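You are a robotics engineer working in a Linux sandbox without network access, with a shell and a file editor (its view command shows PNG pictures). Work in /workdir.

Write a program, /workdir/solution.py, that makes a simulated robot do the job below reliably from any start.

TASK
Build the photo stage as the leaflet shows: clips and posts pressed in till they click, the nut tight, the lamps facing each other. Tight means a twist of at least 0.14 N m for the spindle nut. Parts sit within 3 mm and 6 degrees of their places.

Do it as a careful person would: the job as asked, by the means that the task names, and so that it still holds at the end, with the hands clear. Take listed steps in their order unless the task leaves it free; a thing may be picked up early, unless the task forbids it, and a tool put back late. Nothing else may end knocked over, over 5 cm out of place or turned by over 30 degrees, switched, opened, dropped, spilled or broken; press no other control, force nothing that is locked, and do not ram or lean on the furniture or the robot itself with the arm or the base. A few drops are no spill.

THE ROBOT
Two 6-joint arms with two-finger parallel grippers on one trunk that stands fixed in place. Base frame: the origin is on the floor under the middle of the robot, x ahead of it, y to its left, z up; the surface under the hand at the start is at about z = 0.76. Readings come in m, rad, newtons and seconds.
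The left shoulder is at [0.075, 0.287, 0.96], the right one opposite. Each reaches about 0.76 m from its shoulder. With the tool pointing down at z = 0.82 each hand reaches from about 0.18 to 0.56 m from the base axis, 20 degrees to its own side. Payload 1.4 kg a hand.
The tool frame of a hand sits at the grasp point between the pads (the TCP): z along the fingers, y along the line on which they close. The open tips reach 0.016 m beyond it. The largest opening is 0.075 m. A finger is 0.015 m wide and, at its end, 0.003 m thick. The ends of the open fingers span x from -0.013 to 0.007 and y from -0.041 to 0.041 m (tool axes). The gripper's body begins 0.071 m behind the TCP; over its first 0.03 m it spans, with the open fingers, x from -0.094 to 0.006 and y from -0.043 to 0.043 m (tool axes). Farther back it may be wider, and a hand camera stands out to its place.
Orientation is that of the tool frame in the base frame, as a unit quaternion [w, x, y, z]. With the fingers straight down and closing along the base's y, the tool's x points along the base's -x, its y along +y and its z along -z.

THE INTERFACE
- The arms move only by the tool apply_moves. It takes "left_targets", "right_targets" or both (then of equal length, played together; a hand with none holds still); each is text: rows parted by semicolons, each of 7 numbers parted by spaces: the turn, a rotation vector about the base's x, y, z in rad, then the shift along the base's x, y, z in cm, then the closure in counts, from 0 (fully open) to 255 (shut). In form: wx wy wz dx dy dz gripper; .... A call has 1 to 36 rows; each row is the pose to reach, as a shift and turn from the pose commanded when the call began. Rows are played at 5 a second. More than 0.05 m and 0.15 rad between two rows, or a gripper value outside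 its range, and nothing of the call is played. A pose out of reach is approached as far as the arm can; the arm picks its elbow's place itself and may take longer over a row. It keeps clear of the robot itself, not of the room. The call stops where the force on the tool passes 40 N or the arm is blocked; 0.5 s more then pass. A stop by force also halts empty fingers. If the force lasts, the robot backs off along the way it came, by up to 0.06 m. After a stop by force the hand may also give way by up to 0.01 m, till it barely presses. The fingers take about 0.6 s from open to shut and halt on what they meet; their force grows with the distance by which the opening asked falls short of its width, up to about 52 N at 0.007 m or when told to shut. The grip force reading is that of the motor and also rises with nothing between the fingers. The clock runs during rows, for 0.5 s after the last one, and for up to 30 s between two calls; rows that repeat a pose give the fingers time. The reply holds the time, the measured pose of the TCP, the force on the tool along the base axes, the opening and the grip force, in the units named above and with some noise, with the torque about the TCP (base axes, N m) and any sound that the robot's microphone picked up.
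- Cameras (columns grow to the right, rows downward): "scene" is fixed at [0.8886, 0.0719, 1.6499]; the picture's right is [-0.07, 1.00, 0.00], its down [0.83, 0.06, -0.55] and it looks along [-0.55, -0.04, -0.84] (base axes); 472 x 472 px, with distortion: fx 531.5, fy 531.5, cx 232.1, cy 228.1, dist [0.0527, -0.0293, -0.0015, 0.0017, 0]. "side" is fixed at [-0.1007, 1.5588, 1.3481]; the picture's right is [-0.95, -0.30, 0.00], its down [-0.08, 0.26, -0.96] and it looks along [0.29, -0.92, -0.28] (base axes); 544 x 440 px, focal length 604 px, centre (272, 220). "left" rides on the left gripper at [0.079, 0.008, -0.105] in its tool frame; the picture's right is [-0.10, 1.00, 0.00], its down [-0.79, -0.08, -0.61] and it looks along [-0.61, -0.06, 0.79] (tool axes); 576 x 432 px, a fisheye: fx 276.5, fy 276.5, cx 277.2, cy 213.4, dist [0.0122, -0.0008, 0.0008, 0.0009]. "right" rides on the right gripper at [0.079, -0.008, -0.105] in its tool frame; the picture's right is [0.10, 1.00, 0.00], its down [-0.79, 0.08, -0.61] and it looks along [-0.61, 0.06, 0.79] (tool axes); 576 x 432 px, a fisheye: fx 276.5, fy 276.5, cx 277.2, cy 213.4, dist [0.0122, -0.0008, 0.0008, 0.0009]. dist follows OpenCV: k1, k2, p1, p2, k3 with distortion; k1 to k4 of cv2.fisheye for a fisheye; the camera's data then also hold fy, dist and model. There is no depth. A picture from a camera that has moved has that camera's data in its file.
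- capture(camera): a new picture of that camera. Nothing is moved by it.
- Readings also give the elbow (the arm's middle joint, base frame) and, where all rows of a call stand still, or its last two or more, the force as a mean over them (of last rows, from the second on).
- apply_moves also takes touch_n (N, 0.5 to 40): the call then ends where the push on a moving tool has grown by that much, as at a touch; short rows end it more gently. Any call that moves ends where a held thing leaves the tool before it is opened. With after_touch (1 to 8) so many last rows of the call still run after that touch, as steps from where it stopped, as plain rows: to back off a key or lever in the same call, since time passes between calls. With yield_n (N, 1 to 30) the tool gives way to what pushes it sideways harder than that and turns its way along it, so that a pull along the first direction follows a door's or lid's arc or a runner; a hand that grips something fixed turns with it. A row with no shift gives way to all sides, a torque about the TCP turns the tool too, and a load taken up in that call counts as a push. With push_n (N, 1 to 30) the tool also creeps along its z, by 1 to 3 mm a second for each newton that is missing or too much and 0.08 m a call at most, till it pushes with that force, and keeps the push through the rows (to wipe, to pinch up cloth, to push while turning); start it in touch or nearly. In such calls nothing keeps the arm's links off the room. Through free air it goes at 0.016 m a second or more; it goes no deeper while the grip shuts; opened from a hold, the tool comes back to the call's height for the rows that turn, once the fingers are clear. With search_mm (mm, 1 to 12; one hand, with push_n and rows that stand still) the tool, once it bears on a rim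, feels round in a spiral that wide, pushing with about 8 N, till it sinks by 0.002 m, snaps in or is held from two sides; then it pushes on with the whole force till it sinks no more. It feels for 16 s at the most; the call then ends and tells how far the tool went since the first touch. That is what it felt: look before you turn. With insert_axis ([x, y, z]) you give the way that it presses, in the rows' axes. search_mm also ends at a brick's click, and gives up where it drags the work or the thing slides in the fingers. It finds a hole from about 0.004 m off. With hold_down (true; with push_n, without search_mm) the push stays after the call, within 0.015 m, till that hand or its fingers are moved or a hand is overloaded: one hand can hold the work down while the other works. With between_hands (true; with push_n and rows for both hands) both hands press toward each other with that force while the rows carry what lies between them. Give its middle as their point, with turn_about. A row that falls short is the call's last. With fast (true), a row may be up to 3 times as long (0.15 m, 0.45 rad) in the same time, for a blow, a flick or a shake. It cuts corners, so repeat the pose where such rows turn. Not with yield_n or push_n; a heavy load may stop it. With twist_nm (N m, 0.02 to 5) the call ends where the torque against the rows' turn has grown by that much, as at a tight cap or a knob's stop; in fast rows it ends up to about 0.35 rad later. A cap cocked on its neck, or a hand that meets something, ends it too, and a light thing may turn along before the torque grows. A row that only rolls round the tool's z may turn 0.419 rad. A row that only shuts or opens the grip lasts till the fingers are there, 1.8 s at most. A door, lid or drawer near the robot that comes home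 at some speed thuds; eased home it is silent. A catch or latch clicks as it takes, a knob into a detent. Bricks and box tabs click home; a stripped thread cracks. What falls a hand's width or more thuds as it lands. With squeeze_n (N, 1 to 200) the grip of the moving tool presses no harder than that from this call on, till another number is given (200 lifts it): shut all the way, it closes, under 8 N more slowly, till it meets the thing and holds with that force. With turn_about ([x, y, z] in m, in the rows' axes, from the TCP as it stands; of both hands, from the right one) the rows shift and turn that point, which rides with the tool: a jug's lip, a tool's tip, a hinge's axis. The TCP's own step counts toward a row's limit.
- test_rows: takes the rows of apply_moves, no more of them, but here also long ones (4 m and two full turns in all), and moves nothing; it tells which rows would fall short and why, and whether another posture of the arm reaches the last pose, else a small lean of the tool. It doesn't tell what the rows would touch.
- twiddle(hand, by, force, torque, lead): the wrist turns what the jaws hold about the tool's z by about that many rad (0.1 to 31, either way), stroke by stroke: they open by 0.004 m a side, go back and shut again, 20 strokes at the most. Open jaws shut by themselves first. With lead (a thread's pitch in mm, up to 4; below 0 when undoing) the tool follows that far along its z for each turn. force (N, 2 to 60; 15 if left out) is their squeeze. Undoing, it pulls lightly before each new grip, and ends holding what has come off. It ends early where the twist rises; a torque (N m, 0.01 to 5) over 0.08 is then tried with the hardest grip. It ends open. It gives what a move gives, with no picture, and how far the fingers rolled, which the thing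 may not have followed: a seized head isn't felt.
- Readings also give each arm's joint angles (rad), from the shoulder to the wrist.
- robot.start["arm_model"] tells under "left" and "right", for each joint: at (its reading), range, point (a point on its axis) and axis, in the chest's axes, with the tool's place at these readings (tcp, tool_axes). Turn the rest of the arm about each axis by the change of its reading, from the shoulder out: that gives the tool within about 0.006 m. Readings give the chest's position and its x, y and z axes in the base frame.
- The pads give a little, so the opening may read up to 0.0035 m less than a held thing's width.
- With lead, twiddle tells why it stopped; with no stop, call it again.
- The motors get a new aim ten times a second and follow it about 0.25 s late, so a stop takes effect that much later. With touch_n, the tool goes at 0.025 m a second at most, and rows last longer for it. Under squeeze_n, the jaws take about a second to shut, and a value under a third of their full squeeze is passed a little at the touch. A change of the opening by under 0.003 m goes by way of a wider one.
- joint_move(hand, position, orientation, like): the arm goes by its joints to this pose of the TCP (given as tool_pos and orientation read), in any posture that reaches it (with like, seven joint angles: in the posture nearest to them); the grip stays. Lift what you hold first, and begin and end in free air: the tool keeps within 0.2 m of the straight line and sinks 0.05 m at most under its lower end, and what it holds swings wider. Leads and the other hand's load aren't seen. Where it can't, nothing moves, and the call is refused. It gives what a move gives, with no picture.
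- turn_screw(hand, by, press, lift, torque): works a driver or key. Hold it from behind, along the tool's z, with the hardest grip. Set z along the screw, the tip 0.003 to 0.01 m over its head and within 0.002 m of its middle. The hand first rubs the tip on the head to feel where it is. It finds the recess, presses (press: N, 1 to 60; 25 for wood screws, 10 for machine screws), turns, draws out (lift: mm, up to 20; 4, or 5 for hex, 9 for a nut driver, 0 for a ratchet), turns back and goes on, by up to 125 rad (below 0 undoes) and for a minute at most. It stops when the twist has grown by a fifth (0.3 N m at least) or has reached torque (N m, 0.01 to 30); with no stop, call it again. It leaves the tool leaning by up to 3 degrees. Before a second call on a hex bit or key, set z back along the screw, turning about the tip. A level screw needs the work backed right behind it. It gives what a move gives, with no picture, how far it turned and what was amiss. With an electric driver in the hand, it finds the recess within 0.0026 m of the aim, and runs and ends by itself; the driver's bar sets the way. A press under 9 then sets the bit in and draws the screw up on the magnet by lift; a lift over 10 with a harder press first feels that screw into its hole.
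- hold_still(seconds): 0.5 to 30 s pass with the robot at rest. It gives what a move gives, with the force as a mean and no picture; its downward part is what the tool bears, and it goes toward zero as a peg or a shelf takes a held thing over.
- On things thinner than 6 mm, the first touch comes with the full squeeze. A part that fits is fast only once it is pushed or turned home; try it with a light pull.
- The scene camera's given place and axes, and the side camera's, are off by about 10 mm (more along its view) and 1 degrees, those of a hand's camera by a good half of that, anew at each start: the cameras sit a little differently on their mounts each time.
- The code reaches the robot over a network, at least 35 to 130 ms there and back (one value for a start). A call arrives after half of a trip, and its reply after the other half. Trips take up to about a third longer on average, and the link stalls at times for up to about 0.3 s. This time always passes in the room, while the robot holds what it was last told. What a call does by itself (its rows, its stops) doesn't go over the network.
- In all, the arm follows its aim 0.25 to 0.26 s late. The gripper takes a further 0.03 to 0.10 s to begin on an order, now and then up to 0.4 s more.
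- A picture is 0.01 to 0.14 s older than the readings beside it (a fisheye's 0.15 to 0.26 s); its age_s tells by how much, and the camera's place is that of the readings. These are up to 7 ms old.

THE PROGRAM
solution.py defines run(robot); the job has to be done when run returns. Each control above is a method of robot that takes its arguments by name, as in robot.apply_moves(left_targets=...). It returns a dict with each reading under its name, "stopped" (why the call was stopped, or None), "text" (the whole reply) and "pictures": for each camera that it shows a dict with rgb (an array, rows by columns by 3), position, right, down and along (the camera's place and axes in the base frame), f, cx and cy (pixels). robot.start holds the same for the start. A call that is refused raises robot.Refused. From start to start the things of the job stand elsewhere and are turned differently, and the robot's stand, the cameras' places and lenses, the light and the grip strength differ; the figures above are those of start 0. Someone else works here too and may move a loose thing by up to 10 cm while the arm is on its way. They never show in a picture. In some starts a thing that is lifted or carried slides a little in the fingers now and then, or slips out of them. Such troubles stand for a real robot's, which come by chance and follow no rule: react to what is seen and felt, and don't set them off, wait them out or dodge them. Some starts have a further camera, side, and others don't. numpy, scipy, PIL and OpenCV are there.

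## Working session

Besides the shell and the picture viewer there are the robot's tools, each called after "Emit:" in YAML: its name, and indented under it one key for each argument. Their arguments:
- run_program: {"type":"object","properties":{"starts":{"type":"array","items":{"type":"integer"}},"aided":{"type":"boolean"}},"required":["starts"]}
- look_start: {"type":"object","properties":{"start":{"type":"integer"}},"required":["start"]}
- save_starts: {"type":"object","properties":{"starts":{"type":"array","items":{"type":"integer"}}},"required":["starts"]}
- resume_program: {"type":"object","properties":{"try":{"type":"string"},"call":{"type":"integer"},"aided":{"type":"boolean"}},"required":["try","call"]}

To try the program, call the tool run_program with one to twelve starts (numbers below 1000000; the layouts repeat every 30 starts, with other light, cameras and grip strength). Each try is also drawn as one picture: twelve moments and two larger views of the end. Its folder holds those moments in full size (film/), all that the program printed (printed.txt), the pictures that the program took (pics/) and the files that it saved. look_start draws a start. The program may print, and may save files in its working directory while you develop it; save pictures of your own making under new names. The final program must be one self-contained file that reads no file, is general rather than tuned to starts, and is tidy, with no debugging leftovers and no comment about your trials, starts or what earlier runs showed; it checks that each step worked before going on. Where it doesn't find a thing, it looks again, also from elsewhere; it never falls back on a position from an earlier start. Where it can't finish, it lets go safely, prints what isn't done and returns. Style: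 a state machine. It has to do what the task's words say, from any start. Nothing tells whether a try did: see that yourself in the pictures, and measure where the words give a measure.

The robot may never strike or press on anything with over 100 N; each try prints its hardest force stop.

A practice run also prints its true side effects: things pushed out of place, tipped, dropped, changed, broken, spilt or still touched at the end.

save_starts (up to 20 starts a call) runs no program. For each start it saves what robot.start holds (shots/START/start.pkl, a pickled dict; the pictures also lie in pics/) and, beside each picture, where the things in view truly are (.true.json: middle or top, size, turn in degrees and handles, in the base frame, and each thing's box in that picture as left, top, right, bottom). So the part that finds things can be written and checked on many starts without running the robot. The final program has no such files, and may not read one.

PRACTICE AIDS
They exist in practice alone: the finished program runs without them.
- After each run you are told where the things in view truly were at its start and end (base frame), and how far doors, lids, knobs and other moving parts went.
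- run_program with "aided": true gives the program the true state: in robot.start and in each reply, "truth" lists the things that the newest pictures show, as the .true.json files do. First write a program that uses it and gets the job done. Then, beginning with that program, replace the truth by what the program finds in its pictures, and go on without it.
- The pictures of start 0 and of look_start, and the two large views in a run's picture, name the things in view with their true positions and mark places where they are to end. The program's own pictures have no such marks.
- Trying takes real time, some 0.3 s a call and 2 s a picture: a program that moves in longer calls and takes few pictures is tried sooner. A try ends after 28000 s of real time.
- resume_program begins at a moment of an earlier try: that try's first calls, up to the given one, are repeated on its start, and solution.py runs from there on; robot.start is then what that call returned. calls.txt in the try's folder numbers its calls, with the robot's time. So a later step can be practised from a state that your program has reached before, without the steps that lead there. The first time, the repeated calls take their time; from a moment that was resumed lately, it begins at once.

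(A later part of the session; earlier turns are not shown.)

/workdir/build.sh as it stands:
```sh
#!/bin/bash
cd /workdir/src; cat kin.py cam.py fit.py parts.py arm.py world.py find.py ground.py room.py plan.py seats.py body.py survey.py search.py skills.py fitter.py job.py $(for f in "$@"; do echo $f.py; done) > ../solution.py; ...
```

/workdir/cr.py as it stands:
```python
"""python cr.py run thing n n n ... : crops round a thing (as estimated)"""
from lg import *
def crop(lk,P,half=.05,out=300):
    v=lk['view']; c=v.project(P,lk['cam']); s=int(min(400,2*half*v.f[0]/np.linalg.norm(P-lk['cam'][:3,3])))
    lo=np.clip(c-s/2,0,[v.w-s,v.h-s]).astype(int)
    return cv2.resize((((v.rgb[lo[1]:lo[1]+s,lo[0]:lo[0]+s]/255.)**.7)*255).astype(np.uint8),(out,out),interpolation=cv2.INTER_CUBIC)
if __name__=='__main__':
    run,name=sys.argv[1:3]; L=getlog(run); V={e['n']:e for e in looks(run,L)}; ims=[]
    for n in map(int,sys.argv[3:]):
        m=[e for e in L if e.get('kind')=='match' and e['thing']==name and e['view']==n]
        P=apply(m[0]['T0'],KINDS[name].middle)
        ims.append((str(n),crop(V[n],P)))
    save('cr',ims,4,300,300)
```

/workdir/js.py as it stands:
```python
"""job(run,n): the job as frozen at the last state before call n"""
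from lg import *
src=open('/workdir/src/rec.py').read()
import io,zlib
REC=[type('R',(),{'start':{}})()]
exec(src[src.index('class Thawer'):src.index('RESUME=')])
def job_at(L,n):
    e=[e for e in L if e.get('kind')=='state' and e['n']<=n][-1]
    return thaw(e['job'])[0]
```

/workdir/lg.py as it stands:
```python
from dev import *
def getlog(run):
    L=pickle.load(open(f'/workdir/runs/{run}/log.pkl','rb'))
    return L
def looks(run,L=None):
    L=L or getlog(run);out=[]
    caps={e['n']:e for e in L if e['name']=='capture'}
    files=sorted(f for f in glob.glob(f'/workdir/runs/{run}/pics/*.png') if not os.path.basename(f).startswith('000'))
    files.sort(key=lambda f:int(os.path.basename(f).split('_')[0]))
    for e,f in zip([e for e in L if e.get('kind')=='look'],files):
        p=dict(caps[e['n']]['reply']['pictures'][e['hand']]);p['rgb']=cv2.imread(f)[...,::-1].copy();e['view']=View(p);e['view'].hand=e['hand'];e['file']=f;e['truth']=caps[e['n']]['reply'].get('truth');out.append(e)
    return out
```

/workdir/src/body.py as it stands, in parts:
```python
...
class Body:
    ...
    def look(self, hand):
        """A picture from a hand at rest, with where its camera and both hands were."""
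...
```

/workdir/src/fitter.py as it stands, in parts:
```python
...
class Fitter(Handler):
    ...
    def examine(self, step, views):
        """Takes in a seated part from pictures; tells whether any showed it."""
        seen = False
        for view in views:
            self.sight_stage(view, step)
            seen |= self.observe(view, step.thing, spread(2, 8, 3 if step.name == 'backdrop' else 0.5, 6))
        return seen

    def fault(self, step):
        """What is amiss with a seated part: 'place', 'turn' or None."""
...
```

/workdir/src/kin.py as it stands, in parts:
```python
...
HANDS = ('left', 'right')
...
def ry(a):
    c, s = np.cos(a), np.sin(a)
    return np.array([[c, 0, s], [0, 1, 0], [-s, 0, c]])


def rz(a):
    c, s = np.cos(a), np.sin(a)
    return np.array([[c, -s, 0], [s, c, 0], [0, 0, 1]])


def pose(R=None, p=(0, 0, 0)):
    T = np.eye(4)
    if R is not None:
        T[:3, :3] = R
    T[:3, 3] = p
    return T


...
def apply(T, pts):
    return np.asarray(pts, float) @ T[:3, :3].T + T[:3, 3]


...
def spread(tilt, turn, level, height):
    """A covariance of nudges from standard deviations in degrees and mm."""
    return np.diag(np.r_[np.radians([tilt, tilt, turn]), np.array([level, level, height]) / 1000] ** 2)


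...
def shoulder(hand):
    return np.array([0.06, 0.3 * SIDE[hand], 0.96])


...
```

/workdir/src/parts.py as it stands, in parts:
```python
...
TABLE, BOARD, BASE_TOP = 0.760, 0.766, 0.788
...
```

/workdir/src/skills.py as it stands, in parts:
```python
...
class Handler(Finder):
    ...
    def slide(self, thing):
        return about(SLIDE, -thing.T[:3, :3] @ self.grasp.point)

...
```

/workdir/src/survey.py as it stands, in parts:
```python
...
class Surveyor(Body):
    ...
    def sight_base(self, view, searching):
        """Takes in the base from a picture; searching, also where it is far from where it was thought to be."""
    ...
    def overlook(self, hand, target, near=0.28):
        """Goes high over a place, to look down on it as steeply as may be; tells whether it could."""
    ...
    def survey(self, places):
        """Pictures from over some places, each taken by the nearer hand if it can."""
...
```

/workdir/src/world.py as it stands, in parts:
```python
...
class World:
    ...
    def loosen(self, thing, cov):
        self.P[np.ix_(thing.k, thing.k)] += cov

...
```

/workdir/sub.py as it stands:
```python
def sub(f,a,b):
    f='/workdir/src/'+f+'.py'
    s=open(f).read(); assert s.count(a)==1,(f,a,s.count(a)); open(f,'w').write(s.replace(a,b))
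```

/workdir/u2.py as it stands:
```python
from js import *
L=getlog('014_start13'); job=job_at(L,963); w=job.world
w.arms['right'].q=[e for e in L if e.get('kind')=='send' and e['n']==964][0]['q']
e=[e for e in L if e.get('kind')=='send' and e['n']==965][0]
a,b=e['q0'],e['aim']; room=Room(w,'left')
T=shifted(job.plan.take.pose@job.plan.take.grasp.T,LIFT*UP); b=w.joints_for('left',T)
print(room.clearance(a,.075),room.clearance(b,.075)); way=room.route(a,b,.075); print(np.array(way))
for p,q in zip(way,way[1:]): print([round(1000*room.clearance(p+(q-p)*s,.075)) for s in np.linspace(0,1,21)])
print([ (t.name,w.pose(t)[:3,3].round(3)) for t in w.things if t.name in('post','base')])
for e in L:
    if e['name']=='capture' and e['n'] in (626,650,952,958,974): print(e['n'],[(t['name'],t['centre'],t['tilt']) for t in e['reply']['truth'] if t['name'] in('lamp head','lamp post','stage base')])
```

```bash
cd /workdir; cat src/world.py; sed -n 1,60p src/find.py
```

```text
# ---------------------------------------------------------------- what is known of the arms and the things
# One Kalman filter holds each arm's errors and each thing's pose. An arm's errors are: joint offsets,
# give under load, play, shift and tilt of its foot, the camera's mount, and a rest that changes as it moves.

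OFFSETS, GIVE, PLAY, FOOT, MOUNT, REST = (slice(a, b) for a, b in zip((0, 6, 12, 18, 23, 29), (6, 12, 18, 23, 29, 35)))
ARM_ERRORS = np.r_[[0] * 6, 1, 2, 2, 7, 7, 7, -3, -1.6, -0.5, -2, -3.3, -4.6, [0] * 17] / 1000
ARM_SPREAD = np.r_[[35] * 6, 1, 1.5, 1.5, 4, 4, 4, [2] * 6, 15, 15, 8, 8, 8, 6, 6, 6, 5, 5, 5,
                   2.5, 2.5, 2.5, 0.6, 0.6, 0.6] / 1000


def camera_mount(hand):
    s = SIDE[hand]
    u, _, vt = np.linalg.svd(np.array([[-0.0975 * s, 0.9952, 0], [-0.7868, -0.0770 * s, -0.6123],
                                       [-0.6093, -0.0597 * s, 0.7907]]).T)
    return pose(u @ vt, [0.079, 0.0077 * s, -0.1046])


MOUNTS = {hand: camera_mount(hand) for hand in HANDS}


class Thing:
    """A thing of some kind; T is its pose on its parent, which is the room (None), a hand or another thing."""

    def __init__(self, name, k):
        self.name, self.kind, self.k, self.solids = name, KINDS[name], k, KINDS[name].solids
        self.parent, self.T, self.found, self.votes = None, np.eye(4), False, 0.0


class World:
    def __init__(self, arms):
        self.arms, self.things = arms, []
        self.k = {hand: np.arange(35) + 35 * i for i, hand in enumerate(HANDS)}
        self.errors = {hand: ARM_ERRORS.copy() for hand in HANDS}
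        self.P = np.diag(np.tile(ARM_SPREAD, 2) ** 2)
        self.seen_at = {hand: arms[hand].q for hand in HANDS}

    def add(self, name):
        n = len(self.P)
        self.P = np.pad(self.P, (0, 6))
        self.things.append(Thing(name, np.arange(n, n + 6)))
        return self.things[-1]

    def put(self, thing, parent, T, cov):
        """Notes where a thing is, and forgets what was known of its pose."""
        thing.parent, thing.T, thing.found = parent, T, True
        self.P[thing.k], self.P[:, thing.k] = 0, 0
        self.P[np.ix_(thing.k, thing.k)] = cov

    def loosen(self, thing, cov):
        self.P[np.ix_(thing.k, thing.k)] += cov

    def foot(self, hand, x):
        return nudged(pose(None, shoulder(hand)), np.r_[x[FOOT][:2], 0, x[FOOT][2:]]) @ pose(None, -shoulder(hand))

    def tool(self, hand, e=0):
        """The true pose of a tool, as far as it is known; e is added to the arm's errors."""
        arm, x = self.arms[hand], self.errors[hand] + e
        angles = arm.q + x[OFFSETS] + x[GIVE] * arm.load + x[PLAY] * arm.play
        return nudged(self.foot(hand, x) @ forward(hand, angles), x[REST])

    def rough_tool(self, hand, q):
        x = self.errors[hand]
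        return self.foot(hand, x) @ forward(hand, q + x[OFFSETS])

    def joints_for(self, hand, T, exact=True):
        """The readings at which a tool truly has the pose T, or None."""
        x = self.errors[hand]
        angles = inverse(hand, inv(self.foot(hand, x)) @ nudged(T, -x[REST]))
        if angles is None:
            return None
        q = angles - x[OFFSETS]
        return q - x[GIVE] * weight_torque(hand, q) - x[PLAY] * self.arms[hand].play if exact else q

    def pose(self, who, e=None):
        """Pose in the room of a hand or a thing; e is added to the state."""
        if who is None:
            return np.eye(4)
        if who in HANDS:
            return self.tool(who, 0 if e is None else e[self.k[who]])
        return self.pose(who.parent, e) @ (who.T if e is None else nudged(who.T, e[who.k]))

    def mount(self, hand, e=None):
        return nudged(MOUNTS[hand], self.errors[hand][MOUNT] + (0 if e is None else e[self.k[hand][MOUNT]]))

    def camera(self, hand, e=None):
        return self.pose(hand, e) @ self.mount(hand, e)

    def states_of(self, who):
        return [] if who is None else list(self.k[who]) if who in HANDS else list(who.k) + self.states_of(who.parent)

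    def slopes(self, function, *whom):
        """How a pose, given as a function of the state, moves with the states of hands and things."""
        H, T = np.zeros((6, len(self.P))), function(None)
        for k in set(sum((self.states_of(who) for who in whom), [])):
            e = np.zeros(len(self.P))
            e[k] = 1e-5
            H[:, k] = offset(function(e), T) / 1e-5
        return H

    def sight(self, hand, thing):
        """How a thing would seem to move before a hand's camera with the states."""
        cam = self.camera(hand)
        return self.slopes(lambda e: cam @ inv(self.camera(hand, e)) @ self.pose(thing, e), hand, thing)

    def age(self):
        """Lets each arm's rest error fade with the way that the arm has gone."""
        for hand, arm in self.arms.items():
            keep, k = np.exp(-np.linalg.norm(arm.q - self.seen_at[hand]) / 0.6), self.k[hand][REST]
            self.errors[hand][REST] *= keep
            self.P[k] *= keep
            self.P[:, k] *= keep
            self.P[k, k] += (1 - keep ** 2) * ARM_SPREAD[REST] ** 2
            self.seen_at[hand] = arm.q

    def learn(self, H, info, pull, noise):
        """Takes in a measurement of H times the state, given by its information and its pull."""
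        damp = np.linalg.inv(np.eye(len(info)) + info @ noise)
        info, pull = damp @ info, damp @ pull
        cross = self.P @ H.T
        gain = cross @ np.linalg.inv(np.eye(len(info)) + info @ H @ cross)
        e = gain @ pull
        self.P -= gain @ info @ cross.T
        self.P = (self.P + self.P.T) / 2
        for hand in HANDS:
            self.errors[hand] += e[self.k[hand]]
        for thing in self.things:
            thing.T = nudged(thing.T, e[thing.k])

    def bodies(self, but=None):
        """All that could hide a thing from a camera."""
        hands = [(finger_solids(round(arm.width * 1000)), self.pose(hand)) for hand, arm in self.arms.items()]
        return hands + [(t.solids, self.pose(t)) for t in self.things if t.found and t is not but]

    def match(self, view, thing, start=None, search=True, move=None):
        """Fits a thing's outline to a picture near where it is thought to be; move is a spread that it may have gone by."""
        H = self.sight(view.hand, thing)
        cov = 2 * H @ self.P @ H.T + spread(0.3, 0.3, 0.4, 0.4)
        if move is not None:
            cov += H[:, thing.k] @ move @ H[:, thing.k].T
        match = fit(view, self.camera(view.hand), thing.solids, self.pose(thing), cov, self.bodies(thing),
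                    start, search)
        match.H = H
        return match

    def believe(self, view, thing, match):
        """Takes in a match; blur makes a thing's size, and so its distance, the less sure the smaller it is."""
        ray = match.T[:3, 3] - self.camera(view.hand)[:3, 3]
        pixels = np.ptp(match.line.at(match.T)[0], axis=0).max() / 2 + 1
        noise = np.diag(np.r_[[0.1 / pixels] * 3, [0.1 * np.linalg.norm(ray) / view.f[0]] * 3] ** 2)
        noise[3:, 3:] += np.outer(ray, ray) * (0.25 / pixels) ** 2
        self.learn(match.H, match.info, match.pull, noise)

    def note_height(self, thing, host, miss):
        """Takes in that a held thing, by its touch, is higher over its host than thought."""
        H = self.slopes(lambda e: inv(self.pose(host, e)) @ self.pose(thing, e), thing, host)[5:]
        info = np.array([[1 / 0.001 ** 2]])
        self.learn(H, info, info[0] * miss, np.zeros((1, 1)))

    def check_mount(self, view):
        """Learns how a camera sits from the open fingers in its picture."""
        hand = view.hand
        cam = self.mount(hand)
        H = self.slopes(lambda e: cam @ inv(self.mount(hand, e)), hand)
        match = fit(view, cam, self.arms[hand].width, np.eye(4), 2 * H @ self.P @ H.T + spread(0.1, 0.1, 0.3, 0.3),
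                    outline=FingerOutline)
        if match.quality > 0.8:
            self.learn(H, match.info, match.pull, spread(0.05, 0.05, 0.1, 0.1))
        return match.quality > 0.8


# ---------------------------------------------------------------- finding things in pictures

def socket_spots(view):
    """Pixels of dark holes within bright, colourless rims, the clearest first."""
    grey = colours(view).min(2)
    spots = []
    for size in (7, 13, 25):
        shut = cv2.morphologyEx(grey, cv2.MORPH_CLOSE, cv2.getStructuringElement(cv2.MORPH_ELLIPSE, (size, size)))
        opened = cv2.morphologyEx(shut, cv2.MORPH_OPEN, np.ones((2 * size + 5, 2 * size + 5), np.uint8))
        holes = ((shut - grey > 0.4 * shut) & (shut > 1.25 * opened + 12)).astype(np.uint8)
        n, labels, stats, centres = cv2.connectedComponentsWithStats(holes)
        for i in range(1, n):
            x, y, w, h, area = stats[i]
            if area < max(4, 0.5 * w * h) or max(w, h) > 2.2 * size or not view.inside(centres[i], 6):
                continue
            a = np.linspace(0, 2 * np.pi, 16, endpoint=False)
            ring = np.c_[np.cos(a) * (w + 1), np.sin(a) * (h + 1)] / 2
            cuts = view.sample(centres[i] + np.linspace(0.9, 3.2, 14)[:, None, None] * ring, grey)
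            rim, ground = cuts[:9].max(0), cuts[7:].min(0)
            clear = np.percentile((rim - np.maximum(ground, grey[labels == i].min())) / (rim + 10), 20)
            if clear > 0.15:
                spots.append((clear, centres[i]))
    kept = []
    for _, uv in sorted(spots, key=lambda spot: -spot[0]):
        if all(np.linalg.norm(uv - other) > 6 for other in kept):
            kept.append(uv)
    return np.array(kept[:14]).reshape(-1, 2)


def base_guesses(view, cam):
    """Poses of the base at which three or four of its sockets lie on spots, the best first."""
    uv = socket_spots(view)
    uv = uv[(view.bearing(uv) @ cam[2, :3]) < -0.2]
    at = view.on_level(uv, BASE_TOP, cam)[:, :2] @ [1, 1j]
    marks = np.array(POST_SOCKETS + CLIP_SOCKETS) @ [0.001, 0.001j]
    guesses = {}
    for i, j in itertools.permutations(range(len(at)), 2):
        for a, b in itertools.combinations(range(4), 2):
            turn = (at[j] - at[i]) / (marks[b] - marks[a])
            miss = np.abs(at[i] + turn * (marks[:, None] - marks[a]) - at)
            hit, nearest = miss.min(1) < 0.02, miss.argmin(1)
            if abs(np.log(abs(turn))) < 0.25 and hit.sum() >= 3:
                centre = at[i] - turn * marks[a]
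                T = pose(rz(np.angle(turn)), [centre.real, centre.imag, BASE_TOP])
                guesses[tuple(np.where(hit, nearest, -1))] = T
    ranked = []
    for pairs, T0 in guesses.items():
        pairs, T = np.array(pairs), T0
        P, goal = np.c_[marks.real, marks.imag, np.zeros(4)][pairs >= 0], uv[pairs[pairs >= 0]]
        prior = np.linalg.inv(spread(3, 20, 50, 20))
        for _ in range(5):
            now = view.project(apply(T, P), cam).ravel()
            J = np.array([view.project(apply(nudged(T, e), P), cam).ravel() - now for e in np.eye(6) * 1e-5]).T / 1e-5
            T = nudged(T, np.linalg.solve(J.T @ J + prior, J.T @ (goal.ravel() - now) - prior @ offset(T, T0)))
        cost = ((view.project(apply(T, P), cam) - goal) ** 2).sum() + offset(T, T0) @ prior @ offset(T, T0)
        ranked.append((cost - 10 * len(P), T))
    return [T for _, T in sorted(ranked, key=lambda guess: guess[0])[:4]]
```

```bash
cd /workdir; cat > ed.py <<'EOF'
from sub import sub
sub('survey','''        """Pictures from over some places, each taken by the nearer hand if it can."""
        views = []
        for place in sorted(places, key=lambda place: place[1]):
            for hand in sorted(HANDS, key=lambda hand: np.linalg.norm(shoulder(hand) - place)):
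                if self.overlook(hand, place):
                    views.append(self.look(hand))
                    self.sight_base(views[-1], False)
                    self.place(views[-1])
                    break
        return views
''','''        """Yields pictures from over some places, each while its hand is still there: the nearer hand, if it can."""
        for place in sorted(places, key=lambda place: place[1]):
            for hand in sorted(HANDS, key=lambda hand: np.linalg.norm(shoulder(hand) - place)):
                if self.overlook(hand, place):
                    view = self.look(hand)
                    self.sight_base(view, False)
                    self.place(view)
                    yield view
                    break
''')
sub('search','views = list(views) + self.survey(apply(middle, places))','views = [*views, *self.survey(apply(middle, places))]')
sub('search','views = self.survey([np.r_[last[:2], BOARD] + 0.08 * rz(turn)[:, 0] for turn in turns])','views = list(self.survey([np.r_[last[:2], BOARD] + 0.08 * rz(turn)[:, 0] for turn in turns]))')
sub('job','''        self.again = self.checking
        views = self.survey(apply(self.base.T, [(-0.06, 0.08, 0), (-0.06, -0.08, 0)])) if self.unchecked else []
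        for step in list(self.unchecked):
            self.unchecked.remove(step)
            self.world.loosen(step.thing, spread(0.3, 1.0 * (step.name == 'lamp'), 0.2, 0.5))
            step.done = self.examine(step, views) and not self.fault(step)
        return self.leaving if all(step.done for step in self.steps) else self.choosing
''','''        if not self.unchecked:
            return self.leaving
        self.again, seen = self.checking, []
        for step in self.unchecked:
            self.world.loosen(step.thing, spread(0.3, 1.0 * (step.name == 'lamp'), 0.2, 0.5))
        for view in self.survey(apply(self.base.T, [(-0.06, 0.08, 0), (-0.06, -0.08, 0)])):
            seen += [step for step in self.unchecked if self.examine(step, [view])]
        for step in self.unchecked:
            step.done = step in seen and not self.fault(step)
        self.unchecked = []
        return self.choosing
''')
sub('skills','''        held, pivot = thing.T, apply(thing.T, self.grasp.point)
        swings = [pose(ry(a), pivot - ry(a) @ pivot) @ held for a in np.radians([-45, -30, -15, 15, 30, 45])]
        best, swung = 1.2 * self.world.match(view, thing, move=4 * self.slide(thing)).score + 0.02, held
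        for thing.T in swings:
            match = self.world.match(view, thing, move=self.slide(thing))
''','''        held, pivot = thing.T, apply(thing.T, self.grasp.point)
        best, swung = 1.2 * self.world.match(view, thing, move=4 * self.slide(thing)).score + 0.02, held
        for angle in np.radians([-45, -30, -15, 15, 30, 45]):
            thing.T = pose(ry(angle), pivot - ry(angle) @ pivot) @ held
            match = self.world.match(view, thing, move=self.slide(thing))
''')
EOF
python ed.py; ./build.sh rec; grep -n "survey(" src/*.py | grep -v "src/e"; sed -i 's/room.route(a,b,.075)/room.route(a,b,.075,.025)/' u2.py; (time ./py u2.py) 2>&1 | cut -c1-250
```

```text
src/job.py:173:            if not self.examine(step, self.survey(place + self.chance.uniform(-0.07, 0.07, (2, 3)) * [1, 1, 0])):
src/job.py:203:        for view in self.survey(apply(self.base.T, [(-0.06, 0.08, 0), (-0.06, -0.08, 0)])):
src/search.py:147:        views = [*views, *self.survey(apply(middle, places))]
src/search.py:159:            views = list(self.survey([np.r_[last[:2], BOARD] + 0.08 * rz(turn)[:, 0] for turn in turns]))
src/survey.py:96:    def survey(self, places):
0.003082223191524583 0.02129169716649152
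[[-0.3661  0.244   2.3269  0.5529 -0.5184  1.5949]
 [-0.7718  0.4446  1.6791  1.2266 -0.0712  0.389 ]
 [-0.7718  0.5946  1.6791  1.0766 -0.0712  0.389 ]]
[3, 9, 14, 18, 20, 24, 30, 30, 30, 30, 30, 30, 30, 30, 30, 30, 30, 30, 30, 30, 30]
[30, 30, 30, 30, 30, 30, 30, 30, 30, 30, 30, 30, 30, 30, 30, 30, 30, 30, 27, 24, 21]
[('base', array([0.399, 0.044, 0.788])), ('post', array([ 0.351, -0.055,  0.775])), ('post', array([0.356, 0.145, 0.775]))]
626 [('stage base', [0.393, 0.05, 0.795], 0), ('lamp head', [0.238, -0.289, 0.781], 9), ('lamp head', [0.345, 0.152, 0.882], 34), ('lamp post', [0.348, -0.05, 0.818], 0), ('lamp post', [0.348, 0.15, 0.818], 0)]
650 [('stage base', [0.393, 0.05, 0.795], 0), ('lamp head', [0.238, -0.289, 0.781], 9), ('lamp head', [0.339, 0.15, 0.873], 31), ('lamp post', [0.348, -0.05, 0.818], 0), ('lamp post', [0.348, 0.15, 0.818], 0)]
952 [('stage base', [0.396, 0.049, 0.795], 0), ('lamp head', [0.239, -0.289, 0.781], 9), ('lamp head', [0.351, 0.15, 0.882], 30), ('lamp post', [0.35, -0.05, 0.818], 0), ('lamp post', [0.352, 0.15, 0.818], 0)]
958 [('stage base', [0.396, 0.049, 0.795], 0), ('lamp head', [0.239, -0.289, 0.781], 9), ('lamp head', [0.258, 0.062, 0.807], 1), ('lamp post', [0.35, -0.05, 0.818], 0), ('lamp post', [0.352, 0.15, 0.818], 0)]
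974 [('stage base', [0.383, -0.056, 0.795], 0), ('lamp head', [0.241, -0.364, 0.781], 9), ('lamp head', [0.253, -0.014, 0.784], 0), ('lamp post', [0.359, -0.163, 0.818], 0), ('lamp post', [0.32, 0.033, 0.818], 0)]

real	0m1.034s
user	0m0.918s
sys	0m0.112s
```

```bash
cd /workdir; (timeout 550 ./py sv.py 014_start19 014_start13 014_start21 014_start24 014_start8 > /tmp/sv1.txt 2>&1 &); timeout 550 ./py sv.py 014_start11 014_start12 014_start26 014_start29 014_start16 > /tmp/sv2.txt 2>&1; sleep 15; cat /tmp/sv1.txt /tmp/sv2.txt | grep -v -e backdrop -e maxrss | cut -c1-220
```

```text
014_start11 20 review 6.5
board 9.6 [0.4338 0.1006 0.7656] -0.2
  post     0.7s  | s 0.66 z [-0.  0.  1.] err [ 0.9 -0.3 -0.7] yaw -0 (true -90 tilt 0) | s 0.62 z [ 0. -0.  1.] err [ 0.9 -0.5 -1.1] yaw -0 (true -90 tilt 0)
  orange   0.4s  | s 1.16 z [-0.01 -0.03  1.  ] err [ 1.2 -0.9  0.1] yaw 89 (true -90 tilt 2)
  blue     0.3s  | s 1.32 z [-0.   -0.04  1.  ] err [ 1.1 -0.4 -0.1] yaw 90 (true -90 tilt 3)
  platter  1.5s  | s 0.79 z [0. 0. 1.] err [ 2.5 -0.2  0.2] yaw 2 (true -177 tilt 0)
  plinth   1.7s  | s 1.37 z [-0.01  0.01  1.  ] err [ 2.   0.4 -0.7] yaw 2 (true -119 tilt 0)
  ring     1.4s  | s 0.73 z [0. 0. 1.] err [ 3.  -0.5 -0.6] yaw 1 (true -95 tilt 0)
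  clip     8.1s  | s 1.13 z [-0.03 -0.    1.  ] err [ 1.5 -0.7  0.4] yaw 53 (true 53 tilt 0) | s 1.04 z [-0.  0.  1.] err [ 0.7 -0.6  0. ] yaw -3 (true -3 tilt 0)
  nut      1.4s  | s 1.25 z [-0.  0.  1.] err [ 2.   0.  -0.2] yaw -0 (true -47 tilt 0)
  lamp     14.9s  | s 0.85 z [-0.  0.  1.] err [ 1.6 -1.6  0. ] yaw -118 (true -118 tilt 0) | s 0.63 z [-0. -0.  1.] err [ 0.8  0.  -0. ] yaw -123 (true -123 tilt 0)
014_start12 20 review 5.5
board 6.4 [0.438  0.0562 0.7656] 0.5
  post     0.6s  | s 0.64 z [ 0.01 -0.    1.  ] err [ 7.2  6.5 -0.5] yaw 1 (true -90 tilt 0) | s 0.63 z [-0. -0.  1.] err [ 7.4  6.5 -0.7] yaw 1 (true -90 tilt 0)
  orange   0.3s  | s 1.19 z [0.01 0.05 1.  ] err [ 8.   5.6 -0.1] yaw 90 (true -90 tilt 3)
  blue     0.3s  | s 1.27 z [0.01 0.04 1.  ] err [ 7.2  5.6 -0. ] yaw 91 (true -90 tilt 3)
  platter  1.4s  | s 0.84 z [0. 0. 1.] err [3.8 4.3 0.3] yaw -0 (true -98 tilt 0)
  plinth   1.2s  | s 1.44 z [-0. -0.  1.] err [ 8.7  2.7 -2.1] yaw -1 (true -126 tilt 0)
  ring     1.4s  | s 0.80 z [0.02 0.01 1.  ] err [ 4.2  6.3 -1.8] yaw 0 (true 45 tilt 0)
  clip     9.7s  | s 1.16 z [-0.01 -0.01  1.  ] err [ 9.   6.5 -1.5] yaw 125 (true -55 tilt 0) | s 1.09 z [ 0. -0.  1.] err [7. 7. 0.] yaw 45 (true 45 tilt 0)
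  nut      1.2s  | s 1.18 z [ 0. -0.  1.] err [ 7.2  4.4 -0.1] yaw -2 (true -151 tilt 0)
  lamp     7.4s  | s 0.78 z [-0.01 -0.01  1.  ] err [ 9.6  5.  -1.3] yaw -130 (true -131 tilt 0) | s 0.75 z [-0. -0.  1.] err [ 5.2  4.1 -0.1] yaw -105 (true -105 tilt 0)
014_start26 20 review 6.6
board 5.5 [0.4286 0.1491 0.7656] -0.8
  post     0.9s  | s 0.65 z [ 0. -0.  1.] err [-6.2 -2.7 -0.7] yaw -1 (true -90 tilt 0) | s 0.65 z [ 0.01 -0.    1.  ] err [-5.9 -2.7 -0.8] yaw -1 (true -90 tilt 0)
  orange   0.5s  | s 1.15 z [ 0.   -0.01  1.  ] err [-6.6 -2.4  0.1] yaw 89 (true -90 tilt 2)
  blue     0.5s  | s 1.27 z [ 0.   -0.05  1.  ] err [-5.9 -1.6 -0.4] yaw 89 (true -90 tilt 3)
  platter  2.0s  | s 0.82 z [-0.  0.  1.] err [-0.3 -0.9  0.2] yaw -1 (true -90 tilt 0)
  plinth   1.9s  | s 1.33 z [-0.15  0.    0.99] err [-6.4  0.3 -3.1] yaw 3 (true -85 tilt 9)
  ring     2.0s  | s 0.71 z [0.25 0.   0.97] err [ 0.5 -3.5 -2.9] yaw -0 (true -123 tilt 13)
  clip     12.9s  | s 1.11 z [-0.  0.  1.] err [-7.3 -3.4  0. ] yaw 105 (true -74 tilt 0) | s 1.08 z [-0.44 -0.9   0.  ] err [-5.8 -4.   0. ] yaw -80 (true 42 tilt 90)
  nut      1.7s  | s 1.19 z [0. 0. 1.] err [-4.   0.9  0. ] yaw 2 (true -81 tilt 0)
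  lamp     32.7s  | s 0.72 z [-0.    0.01  1.  ] err [-1.9  0.9 -1.3] yaw 69 (true 70 tilt 0) | s 0.62 z [0. 0. 1.] err [-5.6 -0.4 -0.1] yaw 73 (true 74 tilt 0)
014_start29 20 review 4.6
board 5.7 [0.4295 0.1457 0.7656] -0.4
  post     0.7s  | s 0.62 z [0.01 0.   1.  ] err [-4.  -5.  -0.6] yaw -0 (true -90 tilt 0) | s 0.53 z [0.01 0.   1.  ] err [-4.  -4.9 -0.7] yaw -0 (true -90 tilt 0)
  orange   0.3s  | s 1.14 z [ 0.01 -0.02  1.  ] err [-4.4 -5.3  0.1] yaw 89 (true -90 tilt 2)
  blue     0.4s  | s 1.26 z [-0.   -0.04  1.  ] err [-3.7 -4.6 -0.2] yaw 90 (true -90 tilt 3)
  platter  1.4s  | s 0.85 z [ 0. -0.  1.] err [-0.9 -3.6 -0.2] yaw -0 (true 117 tilt 0)
  plinth   1.3s  | s 1.37 z [-0.01 -0.    1.  ] err [-4.  -3.6 -2.2] yaw -0 (true 52 tilt 0)
  ring     1.4s  | s 0.75 z [0.03 0.01 1.  ] err [-0.4 -5.5 -1.3] yaw -0 (true -14 tilt 0)
  clip     12.9s  | s 1.16 z [-0. -0.  1.] err [-3.6 -5.1 -0.6] yaw 102 (true -78 tilt 0) | s 1.09 z [-0. -0.  1.] err [-3.7 -5.5  0. ] yaw 74 (true 75 tilt 0)
  nut      1.4s  | s 1.28 z [0. 0. 1.] err [-2.7 -3.4 -0.2] yaw -0 (true 103 tilt 0)
  lamp     5.9s  | s 0.86 z [0. 0. 1.] err [-6.  -3.9  0. ] yaw 38 (true 38 tilt 0) | s 0.82 z [0. 0. 1.] err [-4.8 -3.5 -0.3] yaw 61 (true 62 tilt 0)
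014_start16 20 review 4.8
board 4.3 [0.4352 0.1999 0.7656] -0.4
  post     0.6s  | s 0.63 z [ 0. -0.  1.] err [ 1.4 -0.5 -0.6] yaw -0 (true -90 tilt 0) | s 0.63 z [-0.  0.  1.] err [ 2.2 -0.6 -0.7] yaw -0 (true -90 tilt 0)
  orange   0.3s  | s 1.16 z [ 0.   -0.01  1.  ] err [ 1.6 -1.2 -0.5] yaw 89 (true -90 tilt 2)
  blue     0.3s  | s 1.28 z [ 0.01 -0.04  1.  ] err [ 1.4 -0.4 -0.2] yaw 90 (true -90 tilt 3)
  platter  1.3s  | s 0.82 z [0.01 0.   1.  ] err [ 4.9  0.9 -0.2] yaw 1 (true -162 tilt 0)
  plinth   1.2s  | s 1.28 z [0. 0. 1.] err [2.4 1.1 0.3] yaw 1 (true -157 tilt 0)
  ring     1.3s  | s 0.75 z [0.01 0.01 1.  ] err [ 5.7 -0.9 -1.7] yaw 0 (true 123 tilt 0)
  clip     11.5s  | s 1.14 z [-0. -0.  1.] err [ 3.3 -1.2  0. ] yaw 100 (true 99 tilt 0) | s 0.92 z [-0.  0.  1.] err [-0.6 -0.8  0. ] yaw 67 (true -113 tilt 0)
  nut      1.2s  | s 1.27 z [-0.  0.  1.] err [ 2.6  0.6 -0.3] yaw -0 (true -103 tilt 0)
  lamp     19.5s  | s 0.76 z [-0.16 -0.01  0.99] err [ 2.9  1.5 -0.7] yaw -139 (true -139 tilt 8) | s 0.68 z [0.01 0.01 1.  ] err [1.4 1.1 0.7] yaw 156 (true 157 tilt 0)
```

```bash
cd /workdir; sleep 20; cat /tmp/sv1.txt | grep -v -e backdrop -e maxrss | cut -c1-220; ps aux | grep sv.py | head -3
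```

```text
014_start19 20 review 6.9
board 5.0 [0.3785 0.0429 0.7658] -1.3
  post     0.7s  | s 0.68 z [-0.  0.  1.] err [ -8.2 -10.1  -0.5] yaw -1 (true -90 tilt 0) | s 0.63 z [-0. -0.  1.] err [ -7.7 -10.1  -0.6] yaw -1 (true -90 tilt 0)
  orange   0.4s  | s 1.17 z [-0.   -0.04  1.  ] err [-9.1 -8.9 -0.4] yaw 88 (true -90 tilt 2)
  blue     0.4s  | s 1.33 z [-0.   -0.03  1.  ] err [-8.  -8.8 -0.1] yaw 89 (true -90 tilt 3)
  platter  1.7s  | s 0.77 z [ 0. -0.  1.] err [ 1.9 -4.9  1.1] yaw -0 (true -164 tilt 0)
  plinth   1.3s  | s 1.30 z [ 0. -0.  1.] err [-12.3  -8.2   0.5] yaw 1 (true 85 tilt 0)
  ring     1.4s  | s 0.76 z [0. 0. 1.] err [  2.3 -11.   -0.4] yaw -0 (true 149 tilt 0)
  clip     9.9s  | s 1.08 z [-0.01  0.    1.  ] err [ -7.1 -11.3  -0.8] yaw -21 (true -20 tilt 0) | s 1.04 z [-0. -0.  1.] err [ -6.2 -12.1   0. ] yaw 132 (true 133 tilt 0)
  nut      1.2s  | s 1.25 z [0.06 0.02 1.  ] err [-2.4 -4.2  0.2] yaw 0 (true 60 tilt 0)
  lamp     22.9s  | s 0.73 z [ 0. -0.  1.] err [-7.9 -5.2 -0.1] yaw 57 (true 58 tilt 0) MISSING
014_start13 20 review 8.0
board 4.4 [0.3348 0.0452 0.7656] -1.0
  post     0.6s  | s 0.68 z [-0.  0.  1.] err [ 0.1 -7.1 -0.6] yaw -1 (true -90 tilt 0) | s 0.61 z [0. 0. 1.] err [-0.9 -7.1 -0.7] yaw -1 (true -90 tilt 0)
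  orange   0.3s  | s 1.14 z [-0.01 -0.02  1.  ] err [-1.9 -6.3  0. ] yaw 89 (true -90 tilt 2)
  blue     0.3s  | s 1.31 z [-0.01 -0.04  1.  ] err [-0.9 -5.9 -0.1] yaw 89 (true -90 tilt 3)
  platter  1.3s  | s 0.73 z [ 0. -0.  1.] err [ 6.9 -3.4  0.4] yaw -0 (true 174 tilt 0)
  plinth   1.4s  | s 1.28 z [0. 0. 1.] err [ 0.7 -3.9  0.2] yaw 1 (true 141 tilt 0)
  ring     1.3s  | s 0.77 z [ 0. -0.  1.] err [ 6.7 -6.7 -0.4] yaw -0 (true -50 tilt 0)
  clip     10.7s  | s 1.07 z [0.92 0.4  0.  ] err [-0.4 -9.   0. ] yaw 113 (true -63 tilt 90) | s 0.92 z [-0. -0.  1.] err [-1.6 -8.5  0. ] yaw 93 (true 94 tilt 0)
  nut      1.3s  | s 1.25 z [ 0. -0.  1.] err [ 2.4 -3.3 -0.3] yaw 1 (true -25 tilt 0)
  lamp     20.1s  | s 0.74 z [0. 0. 1.] err [-0.9 -3.3 -0.3] yaw -67 (true -66 tilt 0) | s 0.68 z [-0.   -0.16  0.99] err [-2.6 -4.4  0. ] yaw -179 (true -178 tilt 9)
014_start21 20 review 6.7
board 5.9 [0.4309 0.1378 0.7658] -1.9
  post     0.8s  | s 0.72 z [0. 0. 1.] err [ -6.2 -15.9  -0.5] yaw -2 (true -90 tilt 0) | s 0.67 z [0.   0.01 1.  ] err [ -7.8 -16.3  -0.1] yaw -2 (true -90 tilt 0)
  orange   0.3s  | s 1.12 z [ 0.   -0.03  1.  ] err [ -9.4 -14.1   0. ] yaw 88 (true -90 tilt 2)
  blue     0.4s  | s 1.31 z [ 0.   -0.05  1.  ] err [ -7.2 -13.6   0.1] yaw 88 (true -90 tilt 3)
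  platter  1.9s  | s 0.80 z [0. 0. 1.] err [  5.9 -11.5   0.3] yaw -0 (true -90 tilt 0)
  plinth   1.4s  | s 1.29 z [0. 0. 1.] err [-0.7 -9.9  0.5] yaw -0 (true 22 tilt 0)
  ring     1.4s  | s 0.78 z [0. 0. 1.] err [  7.3 -17.2  -0.6] yaw -0 (true 179 tilt 0)
  clip     11.7s  | s 1.10 z [-0. -0.  1.] err [ -9.1 -18.1   0. ] yaw 27 (true 29 tilt 0) | s 1.02 z [-0.03 -0.02  1.  ] err [ -7.4 -17.9   1.3] yaw 21 (true 23 tilt 0)
  nut      1.8s  | s 1.32 z [-0.  0.  1.] err [ 2.2 -9.1 -0.1] yaw 5 (true 141 tilt 0)
  lamp     29.4s  | s 0.82 z [0. 0. 1.] err [-9.5 -9.1  0.3] yaw 44 (true 46 tilt 0) | s 0.68 z [ 0. -0.  1.] err [ -8.  -11.    0.1] yaw -19 (true -18 tilt 0)
014_start24 20 review 6.4
board 10.1 [0.5178 0.0595 0.7658] -43.7
  post     0.7s  | s 0.70 z [-0. -0.  1.] err [ 4.9 10.2 -0.8] yaw -44 (true -135 tilt 0) | s 0.64 z [ 0. -0.  1.] err [ 4.7  9.3 -0.6] yaw -44 (true -135 tilt 0)
  orange   0.5s  | s 1.14 z [-0.01 -0.02  1.  ] err [ 3.9  6.6 -0.5] yaw 46 (true -135 tilt 2)
  blue     0.4s  | s 1.34 z [-0.03 -0.02  1.  ] err [ 3.3  7.6 -0.3] yaw 46 (true -135 tilt 3)
  platter  1.3s  | s 0.71 z [0. 0. 1.] err [-5.5 13.4  0.8] yaw 1 (true -133 tilt 0)
  plinth   1.5s  | s 1.34 z [ 0. -0.  1.] err [-2.5  9.   0.5] yaw 1 (true 50 tilt 0)
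  ring     1.5s  | s 0.74 z [ 0. -0.  1.] err [-1.9 15.9 -0.1] yaw 0 (true -159 tilt 0)
  clip     6.7s  | s 1.24 z [-0.  0.  1.] err [6.5 9.7 0. ] yaw 2 (true -179 tilt 0) | s 1.03 z [0. 0. 1.] err [ 8.1 10.3  0. ] yaw 80 (true 80 tilt 0)
  nut      1.3s  | s 1.06 z [ 0. -0.  1.] err [-0.5  4.7  0. ] yaw -4 (true 75 tilt 0)
  lamp     20.7s  | s 0.69 z [-0.16  0.07  0.98] err [-1.2  8.8 -2.1] yaw -143 (true -145 tilt 9) | s 0.64 z [-0.17 -0.13  0.98] err [6.1 5.9 1.4] yaw -144 (true -146 tilt 0)
014_start8 20 review 4.9
board 7.7 [0.4231 0.2038 0.766 ] 1.0
  post     0.5s  | s 0.63 z [-0.  0.  1.] err [-5.1  8.5 -0.9] yaw 1 (true -90 tilt 0) | s 0.52 z [-0. -0.  1.] err [-6.3  8.8 -0.6] yaw 1 (true -90 tilt 0)
  orange   0.3s  | s 1.06 z [-0.   -0.02  1.  ] err [-4.6  6.7 -0.6] yaw 91 (true -90 tilt 2)
  blue     0.3s  | s 1.28 z [-0.   -0.04  1.  ] err [-5.6  7.1 -0.5] yaw 91 (true -90 tilt 3)
  platter  1.5s  | s 0.85 z [0.01 0.   1.  ] err [-11.3   4.7  -0.8] yaw 1 (true 153 tilt 0)
  plinth   1.4s  | s 1.30 z [0. 0. 1.] err [-6.1  5.9  0.2] yaw 0 (true -64 tilt 0)
  ring     1.3s  | s 0.77 z [0. 0. 1.] err [-11.1   8.5   0.3] yaw 1 (true -35 tilt 0)
  clip     9.7s  | s 1.11 z [1.   0.   0.03] err [-4.   9.5 -1.5] yaw 90 (true 89 tilt 92) | s 1.00 z [-0.  0.  1.] err [-6.6 10.5  0. ] yaw 27 (true 26 tilt 0)
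  nut      1.3s  | s 1.25 z [0.07 0.01 1.  ] err [-5.8  4.1 -0.8] yaw -1 (true -83 tilt 0)
  lamp     22.8s  | s 0.78 z [-0.14  0.01  0.99] err [-8.9  3.9 -0.5] yaw 161 (true 160 tilt 8) | s 0.56 z [ 0.   -0.02  1.  ] err [-6.2  5.4 -1.7] yaw -162 (true -169 tilt 0)
agent    25924  0.0  0.0   4320  2640 ?        S    08:37   0:00 grep sv.py
```

```bash
cd /workdir; cat r3.py; ./py r3.py 014_start19 2>&1 | cut -c1-200 | tail -30
```

```text
from sv import *
from cr import crop
job,views,truth=setup(sys.argv[1])
job.find_board(views)
for name in LEAST:
    if name!='lamp': job.find(name,views,WHOLE_TABLE)
th=[t for t in job.things if t.name=='lamp'][0]
ground=Ground(views,WHOLE_TABLE,job.bearers()); votes=ground.oblongs(OBLONGS['lamp'][0],OBLONGS['lamp'][1:])
taken=[(apply(job.world.pose(t),t.kind.middle),min(0.8*t.kind.size,0.02)) for t in job.world.things if t.found and t.kind.holds]
ims=[]
for p,yaw,v in ground.peaks(votes,7,.025,taken):
    g=job.lying_at(th,views,p,yaw+np.arange(4)*np.pi/2)
    print(p.round(3),'vote %.2f'%v,g and ('score %.2f'%g.score,np.round(g.scores,2),apply(g.T,g.kind.middle).round(3),g.T[:3,2].round(2)))
    for view in best_views(views,p+.012*UP,job.standing(),5)[:3]: ims.append(('%.2f %.2f'%tuple(p[:2]),crop(dict(view=view,cam=view.cam),p+.015*UP,out=200)))
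save('cr',ims,6,200,200)
print([ (t['centre'],t['yaw'],t['tilt']) for t in truth if t['name']=='lamp head'])
[ 0.23  -0.053  0.766] vote 0.31 ('score 0.54', array([0.42, 0.54, 0.7 , 0.5 , 0.54]), array([ 0.223, -0.055,  0.783]), array([-0.06, -0.04,  1.  ]))
[0.653 0.482 0.76 ] vote 0.24 ('score 0.38', array([0.38]), array([0.656, 0.479, 0.783]), array([-0.2 , -0.06,  0.98]))
[ 0.498 -0.515  0.76 ] vote 0.20 ('score 0.46', array([0.5]), array([ 0.498, -0.516,  0.782]), array([1.  , 0.07, 0.06]))
[ 0.268 -0.138  0.766] vote 0.20 ('score 0.73', array([0.72, 0.7 , 0.6 , 0.88, 0.76]), array([ 0.266, -0.138,  0.784]), array([ 0.02, -0.01,  1.  ]))
[ 0.62  -0.063  0.76 ] vote 0.16 ('score 0.34', array([0.4 , 0.35, 0.43, 0.09, 0.41]), array([ 0.619, -0.063,  0.78 ]), array([-0.3 ,  0.09,  0.95]))
[0.25  0.345 0.766] vote 0.15 ('score 0.23', array([0.47, 0.1 , 0.12]), array([0.252, 0.347, 0.783]), array([-0.07,  0.02,  1.  ]))
[ 0.503 -0.585  0.76 ] vote 0.14 ('score 0.63', array([0.67]), array([ 0.503, -0.583,  0.777]), array([ 0.04, -0.01, -1.  ]))
[([0.227, -0.052, 0.784], -153.0, 0), ([0.274, -0.133, 0.784], 58.0, 0)]
```

```bash
cd /workdir; ./build.sh rec; cp -r src src_bak5; tail -c 300 solution.py
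```

```text
; state=job.troubled(state,trouble)
    except Exception:
        print(traceback.format_exc()[-900:]); say(traceback.format_exc())
    print('undone',[s.title for s in job.steps if not s.done or getattr(s,'skipped',0)],'calls',rec.n,'t',round(rec.t),'wall',round(time.time()-rec.t0))
    rec.save()
```

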